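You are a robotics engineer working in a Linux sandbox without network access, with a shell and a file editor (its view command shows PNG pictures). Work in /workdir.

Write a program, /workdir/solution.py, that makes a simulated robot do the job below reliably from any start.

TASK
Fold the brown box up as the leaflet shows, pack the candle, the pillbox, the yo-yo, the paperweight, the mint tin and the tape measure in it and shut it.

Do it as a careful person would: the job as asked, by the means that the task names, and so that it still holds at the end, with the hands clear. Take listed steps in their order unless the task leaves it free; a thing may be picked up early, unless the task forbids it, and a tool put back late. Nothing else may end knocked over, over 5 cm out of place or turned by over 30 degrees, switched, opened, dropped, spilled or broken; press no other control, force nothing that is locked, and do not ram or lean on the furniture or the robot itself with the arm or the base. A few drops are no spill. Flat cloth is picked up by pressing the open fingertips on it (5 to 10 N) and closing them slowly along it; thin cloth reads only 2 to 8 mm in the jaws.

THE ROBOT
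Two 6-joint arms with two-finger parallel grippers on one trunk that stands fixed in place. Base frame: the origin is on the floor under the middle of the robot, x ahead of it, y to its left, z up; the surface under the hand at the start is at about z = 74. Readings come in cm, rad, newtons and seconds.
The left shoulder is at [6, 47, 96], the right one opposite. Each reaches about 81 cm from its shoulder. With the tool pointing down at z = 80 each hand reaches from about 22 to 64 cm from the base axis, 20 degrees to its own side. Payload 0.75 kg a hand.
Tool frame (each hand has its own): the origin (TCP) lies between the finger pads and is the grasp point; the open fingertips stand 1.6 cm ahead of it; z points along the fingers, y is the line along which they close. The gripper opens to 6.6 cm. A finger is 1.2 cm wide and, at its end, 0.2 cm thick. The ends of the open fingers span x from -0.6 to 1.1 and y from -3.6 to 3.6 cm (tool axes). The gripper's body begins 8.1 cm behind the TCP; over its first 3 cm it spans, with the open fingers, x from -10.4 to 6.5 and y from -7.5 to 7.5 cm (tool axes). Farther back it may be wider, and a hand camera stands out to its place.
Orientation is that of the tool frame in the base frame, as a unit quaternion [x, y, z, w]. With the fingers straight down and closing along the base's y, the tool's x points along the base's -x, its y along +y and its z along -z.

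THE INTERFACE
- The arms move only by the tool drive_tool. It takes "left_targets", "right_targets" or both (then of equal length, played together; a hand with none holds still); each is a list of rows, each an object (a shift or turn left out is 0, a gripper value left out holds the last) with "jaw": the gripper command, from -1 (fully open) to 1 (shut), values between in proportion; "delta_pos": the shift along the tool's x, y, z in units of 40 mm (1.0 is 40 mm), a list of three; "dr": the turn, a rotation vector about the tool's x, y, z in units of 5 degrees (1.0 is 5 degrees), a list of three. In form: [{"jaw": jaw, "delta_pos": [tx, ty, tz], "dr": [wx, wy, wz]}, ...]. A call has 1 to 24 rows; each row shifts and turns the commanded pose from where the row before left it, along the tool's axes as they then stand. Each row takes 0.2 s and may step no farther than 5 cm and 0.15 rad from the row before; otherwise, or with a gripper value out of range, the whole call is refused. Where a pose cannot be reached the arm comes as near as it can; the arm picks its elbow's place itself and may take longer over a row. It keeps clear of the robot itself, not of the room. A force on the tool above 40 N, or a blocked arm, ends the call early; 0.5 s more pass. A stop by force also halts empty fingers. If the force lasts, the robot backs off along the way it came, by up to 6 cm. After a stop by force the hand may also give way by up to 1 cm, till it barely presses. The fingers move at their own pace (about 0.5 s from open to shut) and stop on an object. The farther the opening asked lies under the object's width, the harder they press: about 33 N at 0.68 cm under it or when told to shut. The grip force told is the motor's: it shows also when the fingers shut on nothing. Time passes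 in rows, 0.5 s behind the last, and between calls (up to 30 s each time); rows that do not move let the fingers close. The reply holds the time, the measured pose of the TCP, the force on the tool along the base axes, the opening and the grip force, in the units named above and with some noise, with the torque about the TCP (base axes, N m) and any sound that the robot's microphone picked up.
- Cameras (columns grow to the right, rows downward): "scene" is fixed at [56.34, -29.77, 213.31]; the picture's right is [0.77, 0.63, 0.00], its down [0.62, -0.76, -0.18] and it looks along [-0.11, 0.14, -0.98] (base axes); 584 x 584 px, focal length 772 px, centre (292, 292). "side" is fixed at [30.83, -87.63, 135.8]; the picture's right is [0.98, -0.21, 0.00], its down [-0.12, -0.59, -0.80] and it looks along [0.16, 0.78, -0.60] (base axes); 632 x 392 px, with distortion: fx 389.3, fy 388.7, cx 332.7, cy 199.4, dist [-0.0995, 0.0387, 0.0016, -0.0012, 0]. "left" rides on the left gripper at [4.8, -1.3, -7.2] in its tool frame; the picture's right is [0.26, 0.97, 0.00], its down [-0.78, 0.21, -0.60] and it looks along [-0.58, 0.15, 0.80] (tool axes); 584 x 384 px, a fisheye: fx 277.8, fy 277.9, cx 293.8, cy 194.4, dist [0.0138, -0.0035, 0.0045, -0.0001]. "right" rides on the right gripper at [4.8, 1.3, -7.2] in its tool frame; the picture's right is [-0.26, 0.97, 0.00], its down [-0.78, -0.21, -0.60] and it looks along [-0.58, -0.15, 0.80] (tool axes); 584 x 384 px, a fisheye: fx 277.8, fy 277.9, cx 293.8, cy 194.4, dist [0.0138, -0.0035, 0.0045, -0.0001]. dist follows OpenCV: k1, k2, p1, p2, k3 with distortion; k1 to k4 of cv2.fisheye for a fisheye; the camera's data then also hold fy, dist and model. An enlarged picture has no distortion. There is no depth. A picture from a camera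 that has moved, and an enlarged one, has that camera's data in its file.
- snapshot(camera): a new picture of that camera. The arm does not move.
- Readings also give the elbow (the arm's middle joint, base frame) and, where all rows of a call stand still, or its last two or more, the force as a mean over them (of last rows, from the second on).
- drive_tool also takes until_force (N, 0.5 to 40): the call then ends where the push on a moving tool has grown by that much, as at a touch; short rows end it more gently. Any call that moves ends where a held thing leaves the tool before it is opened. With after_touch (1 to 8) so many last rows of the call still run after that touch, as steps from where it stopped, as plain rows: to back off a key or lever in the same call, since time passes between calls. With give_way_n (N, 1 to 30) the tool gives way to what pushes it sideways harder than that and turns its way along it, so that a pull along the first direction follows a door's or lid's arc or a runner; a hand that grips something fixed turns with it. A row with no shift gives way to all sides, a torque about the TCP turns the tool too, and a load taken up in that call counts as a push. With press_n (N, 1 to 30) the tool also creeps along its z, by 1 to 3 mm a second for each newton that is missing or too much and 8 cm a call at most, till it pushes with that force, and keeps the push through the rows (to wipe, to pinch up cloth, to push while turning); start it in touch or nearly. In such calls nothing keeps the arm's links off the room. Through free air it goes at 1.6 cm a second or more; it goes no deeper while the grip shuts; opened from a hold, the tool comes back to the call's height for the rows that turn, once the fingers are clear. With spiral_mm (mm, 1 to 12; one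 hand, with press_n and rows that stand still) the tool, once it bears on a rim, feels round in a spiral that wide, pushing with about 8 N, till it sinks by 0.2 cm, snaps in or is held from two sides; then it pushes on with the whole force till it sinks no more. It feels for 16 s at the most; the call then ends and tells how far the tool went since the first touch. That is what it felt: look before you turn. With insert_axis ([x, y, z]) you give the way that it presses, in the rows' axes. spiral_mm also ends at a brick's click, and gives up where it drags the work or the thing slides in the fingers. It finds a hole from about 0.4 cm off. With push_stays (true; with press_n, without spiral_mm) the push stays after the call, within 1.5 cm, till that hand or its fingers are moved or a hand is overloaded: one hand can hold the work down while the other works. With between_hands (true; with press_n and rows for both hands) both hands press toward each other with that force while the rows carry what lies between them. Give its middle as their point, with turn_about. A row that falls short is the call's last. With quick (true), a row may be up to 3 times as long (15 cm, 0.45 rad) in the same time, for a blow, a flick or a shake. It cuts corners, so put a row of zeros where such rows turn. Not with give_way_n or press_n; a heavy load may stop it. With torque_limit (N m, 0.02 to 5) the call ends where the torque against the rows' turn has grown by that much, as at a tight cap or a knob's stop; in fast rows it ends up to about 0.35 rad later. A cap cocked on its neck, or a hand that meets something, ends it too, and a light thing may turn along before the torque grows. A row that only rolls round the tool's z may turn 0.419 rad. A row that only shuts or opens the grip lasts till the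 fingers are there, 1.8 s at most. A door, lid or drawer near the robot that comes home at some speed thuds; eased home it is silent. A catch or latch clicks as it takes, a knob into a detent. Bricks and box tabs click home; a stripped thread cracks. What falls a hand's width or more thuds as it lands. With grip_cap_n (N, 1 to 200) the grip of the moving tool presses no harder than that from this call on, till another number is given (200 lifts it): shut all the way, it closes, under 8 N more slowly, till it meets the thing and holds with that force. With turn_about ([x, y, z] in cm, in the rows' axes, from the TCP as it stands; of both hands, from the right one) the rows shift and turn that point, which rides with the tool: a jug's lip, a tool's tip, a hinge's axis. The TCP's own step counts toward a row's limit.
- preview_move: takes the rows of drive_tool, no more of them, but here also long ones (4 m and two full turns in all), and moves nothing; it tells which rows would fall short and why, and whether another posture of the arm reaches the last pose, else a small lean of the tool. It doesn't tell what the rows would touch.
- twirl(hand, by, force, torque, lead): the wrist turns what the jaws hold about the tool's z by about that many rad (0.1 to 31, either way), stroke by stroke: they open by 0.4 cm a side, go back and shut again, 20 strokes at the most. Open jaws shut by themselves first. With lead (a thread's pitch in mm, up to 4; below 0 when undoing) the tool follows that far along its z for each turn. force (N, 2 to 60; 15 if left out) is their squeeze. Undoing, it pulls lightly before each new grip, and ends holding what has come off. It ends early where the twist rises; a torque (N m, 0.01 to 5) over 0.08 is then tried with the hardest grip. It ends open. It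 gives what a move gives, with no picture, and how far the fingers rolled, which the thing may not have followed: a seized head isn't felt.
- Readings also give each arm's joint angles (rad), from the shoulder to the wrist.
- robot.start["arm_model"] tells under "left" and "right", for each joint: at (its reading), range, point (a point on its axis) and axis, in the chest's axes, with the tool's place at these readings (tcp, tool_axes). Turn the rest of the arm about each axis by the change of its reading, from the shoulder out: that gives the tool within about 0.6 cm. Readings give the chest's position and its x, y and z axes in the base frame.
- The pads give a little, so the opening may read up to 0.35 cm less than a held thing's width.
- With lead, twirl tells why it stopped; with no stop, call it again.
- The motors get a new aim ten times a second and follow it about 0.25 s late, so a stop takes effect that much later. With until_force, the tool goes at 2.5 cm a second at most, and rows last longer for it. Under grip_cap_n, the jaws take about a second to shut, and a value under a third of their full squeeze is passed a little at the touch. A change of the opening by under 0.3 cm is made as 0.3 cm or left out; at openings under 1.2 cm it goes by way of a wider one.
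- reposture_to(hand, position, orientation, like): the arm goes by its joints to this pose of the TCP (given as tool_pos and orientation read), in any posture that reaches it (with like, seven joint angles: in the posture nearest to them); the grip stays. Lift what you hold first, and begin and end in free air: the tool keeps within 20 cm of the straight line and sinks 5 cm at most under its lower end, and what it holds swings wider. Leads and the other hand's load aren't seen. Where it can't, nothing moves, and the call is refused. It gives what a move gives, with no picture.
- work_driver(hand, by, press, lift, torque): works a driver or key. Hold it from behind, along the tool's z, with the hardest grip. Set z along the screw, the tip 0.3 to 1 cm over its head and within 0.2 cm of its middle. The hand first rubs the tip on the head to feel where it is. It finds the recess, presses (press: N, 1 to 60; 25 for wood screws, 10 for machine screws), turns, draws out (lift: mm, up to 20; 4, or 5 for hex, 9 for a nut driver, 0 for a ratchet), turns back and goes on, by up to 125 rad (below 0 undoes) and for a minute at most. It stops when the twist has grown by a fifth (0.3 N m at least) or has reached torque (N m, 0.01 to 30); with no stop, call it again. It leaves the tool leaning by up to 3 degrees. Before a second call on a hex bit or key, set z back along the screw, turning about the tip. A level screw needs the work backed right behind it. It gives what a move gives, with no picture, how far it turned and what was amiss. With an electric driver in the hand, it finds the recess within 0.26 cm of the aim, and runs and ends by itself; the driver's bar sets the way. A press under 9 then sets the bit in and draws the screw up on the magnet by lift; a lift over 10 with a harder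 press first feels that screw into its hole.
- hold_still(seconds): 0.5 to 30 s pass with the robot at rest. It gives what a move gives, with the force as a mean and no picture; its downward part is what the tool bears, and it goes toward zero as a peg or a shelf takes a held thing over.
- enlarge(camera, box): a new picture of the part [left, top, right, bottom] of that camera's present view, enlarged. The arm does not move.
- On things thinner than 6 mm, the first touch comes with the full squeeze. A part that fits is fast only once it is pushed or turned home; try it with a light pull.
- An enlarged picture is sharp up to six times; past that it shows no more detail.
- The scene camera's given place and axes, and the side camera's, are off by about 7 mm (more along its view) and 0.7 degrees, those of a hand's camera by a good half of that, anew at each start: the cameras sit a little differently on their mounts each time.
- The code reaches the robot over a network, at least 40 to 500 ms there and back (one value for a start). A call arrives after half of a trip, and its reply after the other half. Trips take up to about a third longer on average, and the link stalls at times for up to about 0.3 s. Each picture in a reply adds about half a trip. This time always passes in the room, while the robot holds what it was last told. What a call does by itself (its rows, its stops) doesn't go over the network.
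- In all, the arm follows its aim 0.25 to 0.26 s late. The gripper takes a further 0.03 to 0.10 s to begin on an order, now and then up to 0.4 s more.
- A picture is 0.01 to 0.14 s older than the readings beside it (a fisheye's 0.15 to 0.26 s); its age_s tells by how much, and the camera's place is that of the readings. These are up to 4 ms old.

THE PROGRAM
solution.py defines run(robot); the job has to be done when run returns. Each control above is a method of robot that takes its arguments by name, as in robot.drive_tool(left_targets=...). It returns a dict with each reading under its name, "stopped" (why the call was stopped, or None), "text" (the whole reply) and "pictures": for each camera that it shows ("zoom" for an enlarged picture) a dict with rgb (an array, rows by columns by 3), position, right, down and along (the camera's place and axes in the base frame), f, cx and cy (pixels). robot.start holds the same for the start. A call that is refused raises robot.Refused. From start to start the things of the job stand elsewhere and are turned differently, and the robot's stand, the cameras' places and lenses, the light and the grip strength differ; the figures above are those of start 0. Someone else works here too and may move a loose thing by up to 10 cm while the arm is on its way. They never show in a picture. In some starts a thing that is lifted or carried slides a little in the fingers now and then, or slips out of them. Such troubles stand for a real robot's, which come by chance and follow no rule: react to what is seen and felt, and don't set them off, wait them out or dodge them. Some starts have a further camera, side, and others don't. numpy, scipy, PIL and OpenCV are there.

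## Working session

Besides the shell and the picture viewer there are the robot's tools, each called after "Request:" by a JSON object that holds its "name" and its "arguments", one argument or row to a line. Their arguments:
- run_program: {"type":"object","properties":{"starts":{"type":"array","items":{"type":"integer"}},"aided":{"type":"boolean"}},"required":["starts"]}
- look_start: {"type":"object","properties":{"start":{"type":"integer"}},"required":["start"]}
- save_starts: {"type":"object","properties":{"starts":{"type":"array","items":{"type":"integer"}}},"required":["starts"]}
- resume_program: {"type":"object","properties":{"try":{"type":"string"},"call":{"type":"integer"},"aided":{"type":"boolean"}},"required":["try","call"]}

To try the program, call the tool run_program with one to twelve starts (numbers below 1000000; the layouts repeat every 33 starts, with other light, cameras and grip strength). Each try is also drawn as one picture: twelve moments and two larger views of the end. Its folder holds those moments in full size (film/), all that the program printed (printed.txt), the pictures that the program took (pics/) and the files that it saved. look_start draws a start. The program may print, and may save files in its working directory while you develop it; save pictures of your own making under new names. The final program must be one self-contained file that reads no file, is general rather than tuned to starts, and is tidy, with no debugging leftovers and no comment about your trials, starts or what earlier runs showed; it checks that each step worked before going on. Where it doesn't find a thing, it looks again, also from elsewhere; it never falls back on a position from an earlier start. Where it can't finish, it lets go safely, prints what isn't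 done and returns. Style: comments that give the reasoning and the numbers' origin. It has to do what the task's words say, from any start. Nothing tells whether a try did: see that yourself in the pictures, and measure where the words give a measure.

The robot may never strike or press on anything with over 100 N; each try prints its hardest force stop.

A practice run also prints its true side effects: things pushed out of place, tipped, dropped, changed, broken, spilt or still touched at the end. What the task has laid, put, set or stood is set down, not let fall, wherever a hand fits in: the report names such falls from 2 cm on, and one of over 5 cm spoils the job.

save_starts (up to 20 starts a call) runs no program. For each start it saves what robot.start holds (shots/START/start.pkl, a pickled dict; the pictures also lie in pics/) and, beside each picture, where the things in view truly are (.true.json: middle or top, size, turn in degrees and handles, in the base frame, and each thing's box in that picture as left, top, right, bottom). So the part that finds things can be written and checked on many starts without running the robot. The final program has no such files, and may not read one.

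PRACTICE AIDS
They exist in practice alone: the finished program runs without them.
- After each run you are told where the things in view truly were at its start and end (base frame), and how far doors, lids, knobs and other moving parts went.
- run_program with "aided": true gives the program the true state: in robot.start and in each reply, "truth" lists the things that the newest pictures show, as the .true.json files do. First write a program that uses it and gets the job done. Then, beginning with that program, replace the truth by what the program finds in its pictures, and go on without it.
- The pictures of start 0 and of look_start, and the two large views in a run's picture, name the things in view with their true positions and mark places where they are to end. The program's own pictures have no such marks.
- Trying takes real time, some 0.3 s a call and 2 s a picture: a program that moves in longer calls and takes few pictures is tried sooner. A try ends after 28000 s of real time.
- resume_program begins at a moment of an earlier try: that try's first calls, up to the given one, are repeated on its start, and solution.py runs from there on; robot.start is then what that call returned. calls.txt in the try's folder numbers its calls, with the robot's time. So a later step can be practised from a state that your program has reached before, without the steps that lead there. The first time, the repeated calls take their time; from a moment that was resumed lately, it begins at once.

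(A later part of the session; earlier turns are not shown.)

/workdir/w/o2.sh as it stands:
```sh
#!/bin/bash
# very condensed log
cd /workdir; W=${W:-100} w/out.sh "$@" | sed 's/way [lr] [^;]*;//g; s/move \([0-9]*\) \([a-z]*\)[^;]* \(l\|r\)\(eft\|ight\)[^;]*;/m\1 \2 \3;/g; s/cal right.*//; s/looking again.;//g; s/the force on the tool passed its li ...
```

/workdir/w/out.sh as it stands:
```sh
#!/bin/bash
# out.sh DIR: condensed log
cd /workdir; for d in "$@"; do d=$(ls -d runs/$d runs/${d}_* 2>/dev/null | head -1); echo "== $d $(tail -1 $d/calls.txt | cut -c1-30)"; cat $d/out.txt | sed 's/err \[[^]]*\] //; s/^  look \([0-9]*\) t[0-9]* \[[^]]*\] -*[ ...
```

```bash
cd /workdir; sed -n 296,452p s/g_steps.py
```

```text
    It pushes 7.8 cm from the hinge, since a shorter lever bends the wall's top crease instead."""
    name, hinges = "raising the front wall", ("front wall",)

    def __init__(self):
        self.pin = Pin("right", vec(4, -2, CARD), (20,), 4)
        self.need = Need("left", {(roll, pitch): [self.pose(*k, pitch) for k in [(11.4, 2.5, -40), (10, 0.5, -40)]
                                                  + self.stroke(roll)[4::2] + self.retreat(roll)]
                                  for pitch in (0, -8, 8) for roll in (-12, -26, -40)})

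    @staticmethod
    def stroke(roll):
        """Fingertip from the hinge (y, z) and the hand's roll, which ends as given."""
        return [(8.2, 0.5, -40), (7.9, 1.6, -40)] + [(7.8 * cos(k), 7.8 * sin(k), end) for k, end
                                                     in np.linspace((22, -40), (106, roll), 7)]

    @staticmethod
    def retreat(roll):
        return [(3, 7.8, min(roll, -25)), (6, 7.5, min(roll, -25)), (8, 12, -20)]

    @staticmethod
    def pose(y, z, roll, pitch):
        tip = FRONT_HINGE + vec(0, y, z)
        return straddle_outer(tip, Y, roll, 5.5, 1, 5.5).pitched(pitch, tip)

    def done(self, job):
        wall = job.box.angles["front wall"]
        return wall >= 24 and wall + bend_of(job.box) / 2 >= 40     # pictures confuse the wall's rise with the bend

    def needs(self, box):
        return [self.pin.need, self.need]

    def run(self, job):
        arm, (roll, pitch) = job.left, job.way(self.need)
        end = max(job.box.front_profile()[0][2, 0], 7.5) + 0.7

        def through(*rows, step):
            arm.line(*(job.world(self.pose(*row, pitch)) for row in rows), step=step)

        self.pin.press(job, glance=True)
        job.hover(arm, self.pose(end + 1.5, 2.5, -40, pitch), glance=False)
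        through((end + 1.5, 2.5, -40), (end, 0.5, -40), step=2.5)
        arm.settle()
        through(*self.stroke(roll), step=0.7)
        through(*self.retreat(roll), step=2.5)


class RollFront(Step):
    """The left hand tips the inner wall over and squeezes the roll shut, then presses its tabs into the slots.

    The right holds a side wall upright: its ear then stops the front wall at 90 degrees, as the roll needs."""
    name, hinges = "rolling the inner wall into its slots", ("front wall",)
    # Inner fingertip from the hinge (y, z) and opening.
    OVER = [(3.5, 6.7, 4), (1.5, 7.3, 4), (-0.5, 7.4, 4)]
    DOWN = [(-2, 7.1, 4.3), (-3.1, 6.1, 4.8), (-3.5, 4.8, 5.2)]
    IN = [(-3.5, 3.4, 5.2), (-3.1, 2.4, 4.4), (-2.9, 2.2, 3.4)]
    # The tabs scrape over the floor, so the squeeze has to act low, yet with the fingertips off the floor.
    LOW = [(-2.5, 1.8, 2.8), (-2.4, 1.1, 2.8), (-2.4, 0.6, 2.8)]
    SQUEEZE = [(-2.4 + 0.2 * k, 0.6, 2.7 - 0.3 * k) for k in range(1, 9)]
    THICK = ROLL_TOP + CARD

    def __init__(self):
        self.holding = Need("right", {0: [self.hold(90), self.hold(90).shifted(5 * UP)]})
        keys = [(7, 6.3, 4), self.OVER[-1], self.IN[0], self.LOW[-1], self.SQUEEZE[-1]]
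        self.need = Need("left", {pitch: [self.pose(*k, pitch) for k in keys] for pitch in (0, -6, 6, -12, 12)})
        self.pressing = Need("left", {(k, sign): [hand_at(vec(0, HALF_DEPTH - 0.5, RIM), tipped(-k), sign * X, 5)]
                                      for k in (0, 10) for sign in (-1, 1)})
        self.presses = 0

    @staticmethod
    def hold(angle):
        return hand_at(PANELS["near side"].hinge - 4 * Y + 1.8 * vec(-cos(angle), 0, sin(angle)), -UP, X)

    def pose(self, y, z, opening, pitch, x=-2.0):
        tip = FRONT_HINGE + vec(x, y, z + 0.5 * abs(sin(pitch)))
        return straddle(tip, Y, 0, max(opening, self.THICK), 1, opening).pitched(pitch, tip)

    def done(self, job):
        return job.box.has(ROLLED) and job.rig.clicks >= 2

    def will_do(self, job):
        return job.box.has(ROLLED)

    def needs(self, box):
        return [self.need] if box.has(ROLLED) else [self.holding, self.need]

    def run(self, job):
        arm, pitch, x = job.left, job.way(self.need), -2.0
        if job.box.has(ROLLED):
            # A tab that stayed out is worked on from right above it.
            self.presses += 1
            x = 4.0 * (-1) ** self.presses
            job.hover(arm, self.pose(*self.LOW[0], pitch, x))
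            arm.line(job.world(self.pose(*self.LOW[0], pitch, x)))
        else:
            job.rig.clicks = 0
            self.roll(job, pitch)
        if self.squeeze(job, pitch, x) and job.rig.clicks < 2:
            self.seat(job, x * (self.presses > 0))

    def through(self, job, rows, pitch, push, x=-2.0):
        job.left.push = job.box.R @ vec(*push)
        job.left.line(*(job.world(self.pose(*row, pitch, x)) for row in rows), step=0.6)

    def roll(self, job, pitch):
        holder, arm = job.right, job.left
        side = self.hold(job.box.angles["near side"]).opened(3.5)
        job.hover(holder, side)
        holder.line(job.world(side))
        holder.settle(0.15, 2)
        holder.grip(0)
        holder.line(job.world(self.hold(90)), step=1)
        holder.settle(0.15, 2)
        holder.push = -4 * UP
        holder.stay()
        (_, corner, end), _ = job.box.front_profile()
        if bend_of(job.box) < 65:
            start, over, down = (end[0] + 1.6, end[1] - 1.2, 4), self.OVER, self.DOWN
        else:       # a strip that sprang back from an earlier try already hangs over the box
            touch = corner + unit(end - corner) * 3.3
            start, over, down = (touch[0], touch[1] + 1.2, 5.2), [], [(-1.5, 5.8, 5.2), (-3, 4.6, 5.2)]
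        job.hover(arm, self.pose(*start, pitch), rise=4, glance=False)
        arm.line(job.world(self.pose(*start, pitch)))
        arm.settle(0.2, 2)
        self.through(job, over, pitch, (0, -1.5, 0))
        for rows, push in ((down[:2], (0, -1, -3)), (down[2:] + self.IN[:1], (0, 0, -3)), (self.IN[1:], (0, 0, -3))):
            self.through(job, rows, pitch, push)
            if arm.pose().p[2] > arm.goal.p[2] + 1.1:
                self.leave(job, pitch)
                raise Snag("the inner wall does not go down")
        holder.unload()
        holder.grip(4)

    def squeeze(self, job, pitch, x):
        """Returns whether the roll closed."""
        arm = job.left
        self.through(job, self.LOW, pitch, (0, 0, -3), x)
        for force in (8, 14):
            if arm.pose().p[2] > arm.goal.p[2] + 0.4:
                self.through(job, self.LOW[-1:], pitch, (0, 0, -force), x)
        self.through(job, self.SQUEEZE, pitch, (0, 0, 0), x)
        upright, closed = arm.goal, False
        for _ in range(5):
            # Rocking the hand lifts the inner wall off the floor a little, which frees the tabs.
            arm.line(upright.turned(turn(job.box.R @ X, -12), upright.tips), upright, step=0.8)
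            closed = arm.grip(0) < self.THICK + 0.03
            if closed:
                # The squeeze has drawn the box to the hand.
                drawn = job.box.local(arm.pose().tips)[1] - (HALF_DEPTH - ROLL_TOP / 2)
                job.box = job.box.folded(ROLLED).moved(job.box.point(drawn * Y), job.box.yaw)
                break
        self.leave(job, pitch, x)
        return closed

    def leave(self, job, pitch, x=-2.0):
        """Open wide enough for the whole strip, which would wedge between the pads if it sprang back."""
        if not job.right.is_up():       # the holding hand goes first; the opened hands would meet
            job.right.unload()
```

```bash
cd /workdir; cat s/b_arms.py; cat s/i_job.py
```

```text
# -------------------------------------------------------------------------------------------------- motion

class Snag(Exception):
    """A move ended early; the step backs off, looks and tries again."""


class Unfinished(Exception):
    """A step cannot be done."""


class Rig:
    """The robot, its newest readings and its two arms."""

    def __init__(self, robot):
        self.robot, self.reply, self.clicks = robot, robot.start, 0
        self.right, self.left = Arm(self, "right"), Arm(self, "left")
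        self.arms = (self.right, self.left)

    def call(self, control, **arguments):
        self.reply = {**self.reply, **getattr(self.robot, control)(**arguments)}      # pictures come without readings
        for line in re.findall(r"heard:.*", self.reply["text"]):
            self.clicks += line.count("click")
        return self.reply

    def picture(self, camera, room, part=None):
        if part is None:
            picture = self.call("snapshot", camera=camera)["pictures"][camera]
        else:
            picture = self.call("enlarge", camera=camera, box=[int(k) for k in part])["pictures"]["zoom"]
        return Camera(picture, self.bodies(), room)

    def bodies(self):
        return np.concatenate([arm.body() for arm in self.arms])


class Arm:
    """Moves a hand to true poses: it allows for the joints' zero errors, their friction and the wanted push."""

    def __init__(self, rig, hand):
        self.rig, self.hand = rig, hand
        self.zero = np.zeros(6)         # true joint angles less their readings
        self.mount = np.zeros(6)        # error of the hand camera's given place and axes
        self.way = np.zeros(6)          # side of its dead band that each joint stands on, -1 to 1
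        self.trim = np.zeros(3)         # shift of the aim that the last goal turned out to need
        self.push = np.zeros(3)         # force to exert, base axes
        self.opening, self.cap, self.cap_sent = WIDE, 200, 200
        self.sent = self.command()      # the commanded pose, from which rows count
        self.goal, self.aimed = self.pose(), self.joints()
        self.in_step = True             # whether `sent` is known to be what the robot holds
        self.loaded = False             # whether it carries a thing

    def read(self, name):
        return self.rig.reply[f"{self.hand}_{name}"]

    def reading(self):
        return Pose(vec(*self.read("tool_pos")), Rotation.from_quat(self.read("orientation")).as_matrix())

    def joints(self):
        return vec(*self.read("joint angles"))[[0, 1, 3, 4, 5, 6]]      # the third reading is no real joint

    def pose(self):
        """The true pose; the tool reading adds the digits that the rounded joint readings lack."""
        q = self.joints()
        return forward(self.hand, q + self.zero).shifted(self.reading().p - forward(self.hand, q).p)

    def command(self):
        """The commanded pose, as the readings betray it: the hand hangs below it, 0.13 cm less for each newton."""
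        here = self.reading()
        q = inverse(self.hand, here.p, here.R)
        return forward(self.hand, q - sag_of(self.hand, q)).shifted(-0.13 * self.read("ft_force")[2] * UP)

    def body(self):
        return body_of(self.hand, self.joints() + self.zero, self.read("width"))

    def is_up(self):
        return self.pose().tips[2] > TABLE + 8

    def sweep(self, pose):
        """Balls that cover the arm on its way to `pose`."""
        return np.concatenate([body_of(self.hand, q) for q in np.linspace(self.joints(), self.solve(pose), 5)])

    def solve(self, pose):
        q = inverse(self.hand, pose.p, pose.R)
        if np.isnan(q).any():
            raise Snag(f"a pose is out of the {self.hand} arm's reach")
        return q

    def aim(self, pose):
        """The pose to command so that the hand comes to `pose` and pushes as asked."""
        q = self.solve(pose.shifted(self.trim))
        self.way = np.clip(self.way + (q - self.aimed) / 0.0012, -1, 1)
        p, _, points, axes = linkage(self.hand, q)
        give = SOFTNESS * (np.cross(axes, p - points) @ self.push) / 100
        # While pressing, the shoulder's dead band must stay taken up toward the push, or the push is lost.
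        self.way[1] = np.clip(self.way[1] + give[1] / 0.003, -1, 1)
        sag = sag_of(self.hand, q)
        friction = (DEAD_BAND + DEAD_BAND_PER_SAG * abs(sag)) * self.way
        self.goal, self.aimed = pose.opened(None), q
        return forward(self.hand, np.clip(q - self.zero - sag + friction + give, *(JOINT_RANGE + (0.01, -0.01)).T))

    def stations_to(self, pose, last, quick):
        """The commanded poses, a row apart, that lead from the command `last` to `pose`."""
        aim = self.aim(pose)
        if pose.opening is not None:
            self.opening = pose.opening
        shift, twist = aim.p - last.p, rotation_vector(last.R.T @ aim.R)
        count = int(max(np.linalg.norm(shift) / 4.8, np.linalg.norm(twist) / 0.148) / (3 if quick else 1)) + 1
        return [Pose(last.p + shift * k, last.R @ spin(twist * k), self.opening)
                for k in np.arange(1, count + 1) / count]

    def follow(self, poses, quick=False):
        """Pass through the poses, about one to a row."""
        poses = list(poses)
        for pose in poses:
            self.solve(pose.shifted(self.trim))
        while poses:
            stations, owners = [], []
            while poses and len(stations) < 20:
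                more = self.stations_to(poses[0], stations[-1] if stations else self.sent, quick)
                stations += more
                owners += [poses.pop(0)] * len(more)
            for first in range(0, len(stations), 24):
                row = self.send(stations[first:first + 24], quick)
                if row is not None:
                    poses = owners[first + row:] + poses
                    self.aimed = self.joints() + self.zero
                    break

    def send(self, stations, quick):
        """Drive through the stations. Returns the one to go on from if a harmless stop broke the call off."""
        rows = [{"jaw": float(np.clip(1 - 2 * b.opening / WIDE, -1, 1)), "delta_pos": list((b.p - a.p) @ a.R / 4),
                 "dr": list(np.degrees(rotation_vector(a.R.T @ b.R)) / 5)}
                for a, b in zip([self.sent] + stations, stations)]
        options = {"quick": True} if quick else {}
        if self.cap != self.cap_sent:
            options["grip_cap_n"] = self.cap_sent = self.cap
        reply = self.rig.call("drive_tool", **{f"{self.hand}_targets": rows}, **options)
        short = re.search(r"out of reach.*", reply["text"])       # a row that falls short is the call's last
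        trouble = reply["stopped"] or (short and short[0])
        where = re.search(r"row (\d+)", trouble or "")
        row = min(int(where[1]) if where else len(rows), len(rows)) - 1
        self.sent = stations[row]
        if not trouble:
            return None
        self.opening = self.sent.opening
        if not reply["stopped"]:
            self.in_step = False
            raise Snag(f"the {self.hand} hand fell short")
        # Any stop sets the command of both hands to where they stand, and so ends their pushes.
        for arm in self.rig.arms:
            arm.sent = arm.command()
        if "left the tool" in trouble and not self.loaded:
            # A flap that slides out of a pinch is part of folding it.
            for arm in self.rig.arms:
                if arm is not self and arm.push.any():
                    arm.stay()
            return row
        for arm in self.rig.arms:
            arm.stand()
        raise Snag(re.split(r"[;(]", trouble.split(": ", 1)[-1])[0].strip())

    def stand(self):
        """Take the present pose as the goal."""
        self.goal, self.aimed = self.pose(), self.joints() + self.zero
        self.push, self.trim = np.zeros(3), np.zeros(3)

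    def straight(self, *stops, step=3.0, start=None):
        """Poses on straight lines through the stops."""
        poses, last = [], start or self.goal
        for stop in stops:
            shift, twist = stop.p - last.p, rotation_vector(last.R.T @ stop.R)
            count = int(max(np.linalg.norm(shift) / step, np.linalg.norm(twist) / min(0.11, step / 20))) + 1
            poses += [Pose(last.p + shift * k, last.R @ spin(twist * k), stop.opening)
                      for k in np.arange(1, count + 1) / count]
            last = stop
        return poses

    def line(self, *stops, step=3.0):
        self.follow(self.straight(*stops, step=step))

    def travel(self, pose, height=9.0):
        """Go up till the fingertips are `height` over the table, across by the joints, and down to `pose`."""
        def lifted(k):
            return eased(self.hand, k.shifted(UP * max(0.0, TABLE + height - k.tips[2])), spare=-0.25)

        start, end = lifted(self.goal), lifted(pose)
        self.trim = self.trim / 2
        a, b = self.solve(start), self.solve(end)
        count = int(max(abs(b - a)[:3].sum() / 0.1, abs(b - a)[3:].max() / 0.3)) + 1
        across = [forward(self.hand, a + (b - a) * k / count).opened(pose.opening) for k in range(1, count + 1)]
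        # Quick rows cut corners unless a still row stands in each; the last lets the arm come to rest.
        rise = self.straight(start) + [start] if np.linalg.norm(start.p - self.goal.p) > 0.3 else []
        drop = [end] + self.straight(pose, start=end) if np.linalg.norm(end.p - pose.p) > 0.3 else []
        self.follow(rise + across + drop + [pose], quick=True)

    def stay(self, rows=1):
        self.follow([self.goal] * rows)

    def settle(self, within=0.1, tries=3):
        """Close the gap that friction leaves between goal and pose."""
        for _ in range(tries):
            gap = self.goal.p - self.pose().p
            if np.linalg.norm(gap) <= within:
                return
            self.trim = np.clip(self.trim + 0.8 * gap, -0.7, 0.7)       # a larger gap is a contact, not friction
            self.stay()

    def bear(self, reading):
        """Press down till the force reads so much; about 10 N of that is the shoulder's friction."""
        self.push = -UP * max(reading - 14, 4)
        self.stay(2)
        for _ in range(4):
            if self.pose().p[2] < self.goal.p[2] - 0.9:
                raise Snag("the fingertips found nothing to press on")
            missing = reading - self.read("ft_force")[2]
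            if missing < 2.5:
                return
            self.push = self.push - UP * min(missing, 13) * 0.9
            self.stay(2)

    def ease_off(self):
        """Press less where the force nears the 40 N at which the robot stops."""
        excess = np.linalg.norm(self.read("ft_force")) - 29
        self.push = self.push * np.clip(1 - excess / max(np.linalg.norm(self.push), 1), 0.6, 1)

    def unload(self, rise=0.0):
        """End the push before the hand moves on, or it would drag the card along."""
        if self.push.any() or rise:
            self.push = np.zeros(3)
            self.follow([self.goal.shifted(rise * UP)] * 2)

    def grip(self, opening, cap=200):
        self.opening, self.cap = opening, cap
        self.stay(2)
        return self.read("width")

    def back_off(self):
        """Let go and draw the fingers out along their own length, from wherever a move ended."""
        self.stand()
        here, self.cap = self.pose(), 200
        if here.tips[2] < TABLE + 14:
            # Opening a rolled hand jabs its lower fingertip downward, where it can stick in the card.
            up = here.shifted((0.3 + abs(here.R[2, 1])) * UP)
            up, out = up.opened(min(self.read("width") + 1.5, WIDE)), up.shifted(-3 * here.R[:, 2])
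            for stops in ([up.opened(None)] * 2, [up] * 2, [eased(self.hand, out)], [eased(self.hand, out.shifted(7 * UP))]):
                with contextlib.suppress(Snag):     # each part of the way out is worth trying
                    self.line(*stops)
        self.regain_step()

    def regain_step(self):
        """A row that fell short leaves the command unknown; a move by the joints sets it to the reading."""
        if not self.in_step:
            here = self.reading()
            with contextlib.suppress(self.rig.robot.Refused):       # as it is close to the other hand
                self.rig.call("reposture_to", hand=self.hand, position=list(here.p + UP), like=self.read("joint angles"),
                              orientation=list(Rotation.from_matrix(here.R).as_quat()))
                self.in_step = True
            self.sent = self.command()
            self.stand()


# ------------------------------------------------------------------------------------------------- the job

# Calibration views in the blank's frame: fingertips (x, y, z), turn about the vertical, lean toward -y and +x.
VIEWS = {"right": [(-5, 0, 17, 0, 0, 0), (-3, -5, 11, -69, 0, 0), (3, 5, 10, -34, 23, 11), (1, -3, 10, 69, 17, -17),
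                   (5, 7, 11, 126, -6, 23), (-5, 7, 9, 57, -17, 11), (-5, -10, 9, 11, 11, -23), (7, -5, 9, 137, 23, 0)],
         "left": [(-3, 21, 17, 0, 0, -11), (-1, 17, 11, -57, 11, -17), (1, 11, 11, -34, 23, -29),
                  (-3, 19, 10, -126, 17, -6), (-1, 9, 11, -92, 6, -34), (-7, 15, 10, 34, -6, -23),
                  (3, 19, 10, 69, 23, -17), (5, 17, 10, -137, 29, -17)]}


def view_poses(hand):
    return [hand_at(vec(x, y, z), -UP, Y, WIDE).turned(spin(np.radians([b, -a, 0])) @ turn(UP, heading), vec(x, y, z))
            for x, y, z, heading, a, b in VIEWS[hand]]


def parking_places(hand, target):
    """Poses close to the shoulder and high over the table, from which the hand's camera looks at the target."""
    places = [shoulder(hand) + turn(UP, SIDE[hand] * heading) @ vec(out, 0, -4)
              for heading in range(-45, 76, 15) for out in (27, 33)]
    toward = [unit((target - tips) * (1, 1, 0)) for tips in places]
    return [hand_at(tips, way * sin(32) - UP * cos(32), np.cross(UP, way), WIDE) for tips, way in zip(places, toward)]


class Job:
    def __init__(self, robot):
        self.rig = Rig(robot)
        self.right, self.left = self.rig.arms
        self.arms = {arm.hand: arm for arm in self.rig.arms}
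        self.whole = Camera(robot.start["pictures"]["scene"], self.rig.bodies())    # kept at its true pose
        self.given_R = self.whole.R
        self.box = Box((42, -15, TABLE), 0)
        self.room, self.overviews, self.sightings = None, [], []
        self.steps = [Fold("far side", 78, 66, 155), Fold("near side", 78, 66, 155),
                      Ear("near", "front"), Ear("near", "back"), Ear("far", "back"), Ear("far", "front"),
                      Fold("wall top", 24, 18, 58), RaiseFront(), RollFront(),
                      Fold("far wing", 90, 82, 172), Fold("near wing", 90, 82, 172), Fold("tuck", 63, 55, 128),
                      BackEars(), RaiseBack(), Pack(), Shut()]

    def note(self, text):
        pass

    # ---- seeing

    def scene(self, points=None):
        """A scene picture at the camera's true pose: all of it, or enlarged round the points."""
        camera = self.rig.picture("scene", self.room, None if points is None else self.whole.frame_round(points))
        return camera.placed(self.whole.p, self.whole.R @ self.given_R.T @ camera.R)

    def hand_view(self, arm):
        camera = self.rig.picture(arm.hand, self.room)
        given = Pose(camera.p, camera.R)
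        return camera.placed(*true_camera(arm.hand, arm.joints(), given, arm.zero, arm.mount)[:2]), given

    def surround(self, spare):
        edges = self.box.edges()[::8]
        return np.concatenate([edges + spare * k for k in (X, -X, Y, -Y)])

    def other(self, arm):
        return self.left if arm is self.right else self.right

    def park(self, arm, points, kept_free, watching=False):
        """Take a hand to where it hides none of the points and keeps out of the balls `kept_free`."""
        def cost(pose):
            q = arm.solve(pose)
            body, room = body_of(arm.hand, q), (self.room.ease if self.room else ease)(arm.hand, pose.p, pose.R)
            blocked = gap_between(arm.sweep(pose), self.other(arm).body()) < 0
            return (30 * hidden_by(body, self.whole.p, points).mean() + 5 * (room < 0) + 20 * blocked
                    + max(10 - gap_between(body, kept_free), 0) + abs(q - arm.joints())[:3].sum() / 4
                    + watching * np.linalg.norm(pose.p - self.box.origin) / 40)

        place = min(parking_places(arm.hand, points.mean(0)), key=cost)
        if np.linalg.norm(place.p - arm.goal.p) > 1:
            arm.unload()
            arm.cap = 200
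            arm.travel(place, self.headroom())

    def clear_view(self, points, watching=None):
        """Take the hands up and out of the scene camera's view of these points; one may be wanted to watch."""
        for arm in sorted(self.rig.arms, key=lambda k: k is watching):
            if arm is watching or not arm.is_up() or hidden_by(arm.body(), self.whole.p, points).any():
                self.park(arm, points, self.other(arm).body(), arm is watching)

    def travel(self, arm, pose):
        """Take a hand to `pose`; the other arm makes way unless it is at work."""
        other, sweep = self.other(arm), arm.sweep(pose)
        if other.is_up() and gap_between(sweep, other.body()) < 6:
            self.park(other, self.surround(1), sweep)
        arm.unload()
        arm.cap = 200
        arm.travel(pose, self.headroom())

    def headroom(self):
        return max(self.box.edges()[:, 2].max() - TABLE + 4, 9)

    def look(self, hinges=(), earlier=None):
        """Find the box and the angles of its creases anew; `hinges` may have changed a lot.

        Where the picture belies the shape that a step should have left, the `earlier` one is tried as well."""
        for attempt, box in enumerate([self.box, earlier or self.box] * 2):
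            self.clear_view(self.surround(1 + 5 * attempt), self.right)
            for arm in self.rig.arms:
                arm.regain_step()
            if attempt:
                self.box = find_box(self.scene(), box, np.arange(-45, 46, 3))[0]
            fit = read_box(self.scene(self.surround(4)), self.hand_view(self.right)[0], self.box, hinges)
            if fit.share > 0.6 and fit.camera.shows(fit.camera.project(fit.box.edges())).mean() > 0.9:
                self.box = fit.box
                return
        raise Unfinished("the box is not to be seen")

    def box_has_moved(self):
        """Check, past the arms, whether somebody has moved the box while they were on their way."""
        fit = place_box(self.scene(self.surround(10)), self.box)
        moved = fit.share > 0.5 and np.linalg.norm(fit.box.edges() - self.box.edges(), axis=1).mean() > 0.6
        if moved:
            self.box = fit.box
        return moved

    def glance(self):
        if self.box_has_moved():
            raise Snag("the box has moved")

    def support(self, point):
        """Height of the surface that a thing stands on there."""
        if self.box.holds(point):
            return TABLE + CARD
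        return TABLE + BOARD_TOP * (self.room.grid.look_up(self.room.off_board, point) < 0)

    def open_to_search(self, view, things):
        """The cells of a view that lie on the table, clear of the baskets and of the things that are found."""
        points = view.grid.points(TABLE + THING_TOP + 1)
        apart = [np.linalg.norm((points - thing.foot)[..., :2], axis=-1) > 2.4 for thing in things.values()]
        return np.logical_and.reduce(apart + [self.room.clearance(points) > 1, self.room.support(points) > 0])

    def find_things(self):
        """The things by name. Those that the first picture misses are sought farther, then from the hands,
        and at last as having fallen over."""
        floor = self.box.point(np.array([(x, y, 0) for x in (-10, 10) for y in (-9, 9)]))
        places = np.r_[floor[:, :2], self.room.grid.xy[self.room.off_board < 0]]
        things, views, missing = {}, [], KINDS
        for spare, arm in ((5, None), (16, None), (16, self.left), (16, self.right)):
            low, high = places.min(0) - spare, places.max(0) + spare
            region = Grid(low + 4, high - 2, 3).points(TABLE + 2).reshape(-1, 3)
            self.clear_view(region, arm)
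            views.append(TopView(self.hand_view(arm)[0] if arm else self.scene(region), low, high, TABLE + 2.6))
            for name, thing in views[-1].find(missing, self.open_to_search(views[-1], things), self.support).items():
                # From a slant the foot of a thing that is known can pass for the top of one that is missing.
                self.note(f"lift found {name} {spare} {arm and arm.hand} {views[-1].scores[name]:.2f}" if spare > 5 else "none")
                if all(np.linalg.norm(thing.foot - other.foot) > 3.5 for other in things.values()):
                    things[name] = thing
            missing = [kind for kind in KINDS if kind.name not in things]
            if not missing:
                break
        for kind in missing:
            foot = views[1].find_fallen(kind, self.open_to_search(views[1], things), self.support)[0].foot
            near = Grid(foot[:2] - 6, foot[:2] + 6, 2).points(TABLE + 2).reshape(-1, 3)
            self.clear_view(near)
            view = TopView(self.scene(near), foot[:2] - 7, foot[:2] + 7, TABLE + 2.6)
            thing, score = view.find_fallen(kind, self.open_to_search(view, things), self.support)
            self.note(f"lift fallen {kind.name} {thing[1:]} {thing.kind.width} {score:.2f}")
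            if score > 0.6:        # the things score 0.85 or more, stray edges up to 0.55
                things[kind.name] = thing
        return things

    def survey(self):
        """Find the blank, and from its outline the true pose of the scene camera."""
        for attempt in range(4):
            self.overviews.append(self.scene() if attempt else self.whole)
            self.box, score = find_box(self.overviews[-1], self.box, np.arange(-180, 180, 3))
            self.clear_view(self.surround(3) if score > 1 else Grid((25, -55), (60, 25), 5).points(TABLE).reshape(-1, 3))
            self.overviews.append(self.scene())
            self.box = find_box(self.overviews[-1], self.box, np.arange(-180, 180, 3))[0]
            camera = self.scene(self.surround(4))
            fit = fit_edges(camera, self.box, (16, 10, 6, 4, 3, 2, 2), box_play=(2, 3), camera_play=(1.0, 0.7))
            if fit.share > 0.7:
                self.box = fit.box
                self.whole = self.whole.placed(fit.camera.p, fit.camera.R @ camera.R.T @ self.whole.R)
                self.blank = self.box
                self.map_room()
                return
        raise Unfinished("the blank is not to be seen")

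    def map_room(self):
        self.room = Room([camera.placed(self.whole.p, self.whole.R) for camera in self.overviews], self.blank)

    def calibrate(self, arm):
        """Look at the blank from many sides to learn where the hand truly is."""
        views = view_poses(arm.hand)
        for k in range(2 * len(views)):
            seen = sum(sighting.hand == arm.hand for sighting in self.sightings)
            if k >= len(views) and seen >= 6:
                break
            pose = eased(arm.hand, self.world(views[k % len(views)].shifted(3 * UP * (k // len(views)))), spare=1)
            if self.room.ease(arm.hand, pose.p, pose.R) < 0:
                continue
            self.travel(arm, pose)
            arm.settle(0.1, 1)
            camera, given = self.hand_view(arm)
            if self.box_has_moved():
                self.look()
                continue
            fit = fit_edges(camera, self.box, (40, 30, 20, 14, 9, 6, 4, 3, 3), camera_play=(1, 4))
            if fit.count >= 40 and fit.share > 0.75:
                self.sightings.append(sighting_of(arm.hand, arm.joints(), given, fit))
                self.put_right(calibrate(self.rig.arms, self.sightings, self.box.origin))
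        if sum(sighting.hand == arm.hand for sighting in self.sightings) < 4:
            raise Unfinished(f"the {arm.hand} hand's camera does not find the blank")

    def put_right(self, change):
        self.sightings = [seen._replace(found=change(seen.found)) for seen in self.sightings]
        self.whole = self.whole.placed(*change(Pose(self.whole.p, self.whole.R))[:2])
        self.box, self.blank = (box.put(change(Pose(box.origin, box.R))) for box in (self.box, self.blank))

    # ---- working

    def world(self, pose):
        return self.box.world(pose)

    def way(self, need):
        return best_way(self.room, self.box, need)

    def hover(self, arm, pose, rise=7.0, glance=True):
        """Bring a hand over a pose of the box frame."""
        self.travel(arm, eased(arm.hand, self.world(pose).shifted(rise * UP), spare=-0.25))
        if glance:
            self.glance()

    def attempt(self, work, hinges=()):
        before = self.box
        try:
            work()
        except Snag as snag:
            print(f"Stopped ({snag}); looking again.")
            for arm in self.rig.arms:
                self.room.caution += 1.0 * (not arm.in_step)
                arm.back_off()
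        self.look(hinges, before)

    def make_room(self, needs, later):
        for _ in range(3):
            carry = Carry(self.room, self.box)
            place = better_place(self.room, self.box, needs, later, carry)
            if place is None:
                return
            self.attempt(lambda: carry.run(self, place))

    def work_through(self, step, later):
        self.room.caution = 0.0
        for _ in range(step.tries):
            if step.done(self):
                return
            self.make_room(step.needs(self.box), [need for other in later for need in other.needs(self.box)])
            self.attempt(lambda: step.run(self), step.hinges)
        if not (step.done(self) or step.will_do(self)):
            raise Unfinished(f"{step.name} does not take")

    def prepare(self):
        self.survey()
        self.calibrate(self.right)
        self.look()
        sides = self.steps[:2]
        # The left hand is calibrated about where it will work, over the blank's front.
        self.make_room([Need("left", {0: [hand_at(vec(-2, 14, 3), -UP, Y)]})],
                       [need for step in sides for need in step.needs(self.box)])
        self.calibrate(self.left)
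        self.map_room()
        self.look()
        # The handier side goes first; once it stands, the blank is easily carried by it.
        here = place_of(self.room, self.box)
        self.steps[:2] = sorted(sides, key=lambda step: -min(here.suit(step.needs(self.box))[0], 1.5))

    def run(self):
        try:
            self.prepare()
            while self.steps:
                self.work_through(self.steps[0], self.steps[1:3])
                self.steps.pop(0)
        except (Unfinished, Snag, self.rig.robot.Refused) as trouble:
            print(f"Giving up: {trouble}. Not done: {', '.join(step.name for step in self.steps)}.")
            for arm in self.rig.arms:
                arm.back_off()


def run(robot):
    Job(robot).run()
```

```bash
cd /workdir; C=6000 w/o2.sh 090_start24; cat w/trc.sh; w/trc.sh 090_start24 508 545
```

```text
== runs/090_start24 701 1243.7 s snapshot||75 near side:;carry to [ 44. -14.] 9.12391994239755;H5.83;5.8;5.7;5.0;1.4;@114 ns12;Stopped ( 40 N);@135 ns42;carry to [ 44. -14.] 11.523195969701195;@171 ns81|171 far side:;carry to [ 44. -14.] -12.0;H5.65;5.6;5.5;3.7;@204 fs14;H5.65;5.6;5.5;4.2;4.2;4.1;@228 fs15;@249 fs42;Stopped ( 40 N);@272 fs75;carry to [ 41. -13.] -8.0;@305 fs76;carry to [ 41. -13.] -4.0;@338 fs78|338 near front ear in:;carry to [ 41. -13.] -4.0;@349 fs82 ns82;@369 ns81 nfe63|369 near back ear in:;@389 ns82 nbe62|389 far back ear in:;@411 fs75 fbe62|411 far front ear in:;carry to [ 40. -21.] -4.0;@425 fs83;@448 fs76 ffe60|448 wall top:;H6.2;6.2;6.1;6.0;5.8;4.6;@475 T9|475 front wall:;carry to [ 41. -11.] -4.0;@486 fs83;@508 F32 T32 fs74 ffe68 ns73 nfe68|508 inner wall into its slots:;@546 F54 T94 I4 fs82 ffe81 ns84 nfe79;Stopped (the fingertips found nothing to press on);@591 F30 T64 I0 fs76 ns76 nfe96;carry to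 [ 41. -11.] 0.0;@604 fs80 nbe62;Stopped (the fingertips found nothing to press on);@646 F18 T72 I0 fs80 ffe76;carry to [ 41. -11.] 0.0;@659 ffe64 ns86 nfe74;Stopped (the fingertips found nothing to press on);@701 F4 I0 fs82 ffe82 ns84 nfe76;Giving up: rolling the inner wall into its slots does not take. Not done: rolling the inner wall int;|

trc () 
{ 
    awk -v a=$2 -v b=$3 '($1>=a && $1<=b && $1+0>0)' runs/$1/trace.txt | sed 's/  */ /g; s/\[ /[/g; s/ \]/]/g; s/\. / /g; s/ way .*//' | cut -c1-170
}
trc "$@"
509 880 r 20 Q [-10.68 -4 8.87] e [-0.31 -0.15 0.07] F [0 1 4.] p0 w3.5/3.5 f0.1
510 881 r 1 Q [-10.68 -4 8.87] e [-0.3 -0.12 -0.04] F [1 0 4.] p0 w3.5/3.5 f0.1
512 883 r 3 [-10.68 -4 1.87] e [-0.31 -0.2 -0.02] F [1 1 4.] p0 w3.5/3.5 f0.0
513 884 r 1 [-10.68 -4 1.87] e [-0.04 -0.11 -0.02] F [-6 -8 3.] p0 w3.5/3.5 f0.1
514 885 r 2 [-10.68 -4 1.87] e [0.09 -0.06 0.06] F [-5 -7 3.] p0 w0.0/0.2 f23.5
515 886 r 1 [-10.15 -4 1.95] e [-0.12 -0.09 0.03] F [-6 -8 3.] p0 w0.0/0.2 f23.7
516 887 r 1 [-10.15 -4 1.95] e [-0.09 -0.06 -0.01] F [-2 -2 5.] p4 w0.0/0.2 f24.0
517 892 l 20 Q [-3.24 20.45 12.62] e [-0.07 0.09 -0.17] F [-8 12 -1.] p0 w4.0/4.0 f0.0
518 894 l 6 Q [-2 18.31 9.85] e [-0.02 -0.04 -0.11] F [2 -2 5.] p0 w4.0/4.0 f0.0
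519 895 l 2 [-2 18.31 5.85] e [-0 -0.08 -0.02] F [2 -2 5.] p0 w4.0/4.0 f0.0
520 899 l 16 [-2 10.15 7.65] e [0.4 0.1 0.28] F [-10 19 3.] p1 w4.0/3.98 f0.0
521 900 l 6 [-2 7.95 6.35] e [0.64 0.51 0.1] F [-11 24 7.] p3 w4.8/4.75 f0.1
522 902 l 6 [-2 7.75 3.65] e [0.64 0.21 0.59] F [0 2 12.] p3 w5.2/5.2 f0.1
523 904 l 3 [-2 7.45 2.45] e [0.24 -0.27 0.61] F [-9 16 8.] p3 w3.4/3.42 f0.9
524 905 r 2 [-10.15 -4 1.95] e [0.13 -0.09 -0.01] F [-0 -0 4.] p0 w0.0/0.2 f23.8
525 906 r 2 [-10.15 -4 1.95] e [0.16 -0.03 -0.02] F [1 -0 2.] p0 w4.0/4.0 f0.2
526 908 l 4 [-2 7.65 0.85] e [0.06 0.28 -0.13] F [2 -1 -1.] p3 w2.8/3.48 f22.3
527 909 l 1 [-2 7.65 0.85] e [0.07 0.28 -0.14] F [-1 1 8.] p3 w2.8/3.45 f21.9
528 912 l 8 [-2 8.33 0.85] e [-0.05 -0.11 -0.13] F [14 -26 -5.] p0 w0.3/3.35 f20.4
529 915 l 12 [-2 8.33 0.85] e [0.06 -0.07 0.12] F [-10 20 5.] p0 w0.3/3.17 f20.1
530 916 l 2 [-2 8.33 0.85] e [0.07 -0.07 0.13] F [-10 19 6.] p0 w0.0/3.17 f20.1
531 919 l 12 [-2 8.33 0.85] e [0.1 -0.06 0.2] F [-10 19 7.] p0 w0.0/3.12 f23.7
532 920 l 2 [-2 8.33 0.85] e [0.12 -0.07 0.18] F [-10 18 6.] p0 w0.0/3.12 f23.3
533 923 l 12 [-2 8.33 0.85] e [0.03 -0.09 0.09] F [-11 20 6.] p0 w0.0/3.05 f21.5
534 924 l 2 [-2 8.33 0.85] e [0.04 -0.1 0.09] F [-11 19 6.] p0 w0.0/3.02 f21.5
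535 927 l 12 [-2 8.33 0.85] e [0.05 -0.06 0.03] F [-10 20 5.] p0 w0.0/3.0 f20.3
536 928 l 2 [-2 8.33 0.85] e [0.06 -0.08 0.03] F [-10 18 4.] p0 w0.0/2.98 f20.7
537 931 l 12 [-2 8.33 0.85] e [0.13 -0.01 0.13] F [-10 19 6.] p0 w0.0/2.92 f23.9
538 932 l 2 [-2 8.33 0.85] e [0.14 -0.02 0.13] F [-10 19 6.] p0 w0.0/2.92 f23.4
539 933 r 2 [-10.15 -4 1.95] e [0.34 0.22 -0.15] F [-2 -1 5.] p0 w4.0/4.0 f0.2
540 935 r 5 [-10.15 -11 10.95] e [0.19 0.17 -0.33] F [6 7 -4.] p0 w4.0/4.0 f0.0
541 938 l 10 [-2 7.95 9.25] e [-0.15 0.14 -0.47] F [0 -0 -7.] p0 w6.6/6.6 f0.0
542 942 l 20 Q [-5.28 20.76 18.12] e [-0.05 0.05 -0.42] F [12 -12 0.] p0 w6.6/6.6 f0.1
543 946 l 17 Q [-13.98 33.82 18.] e [-0.14 -0.02 -0.36] F [10 -5 -0.] p0 w6.6/6.6 f0.0
544 950 r 16 Q [-1.3 -27.59 18.] e [0.04 0.01 -0.27] F [10 0 -2.] p0 w6.6/6.6 f0.0
```

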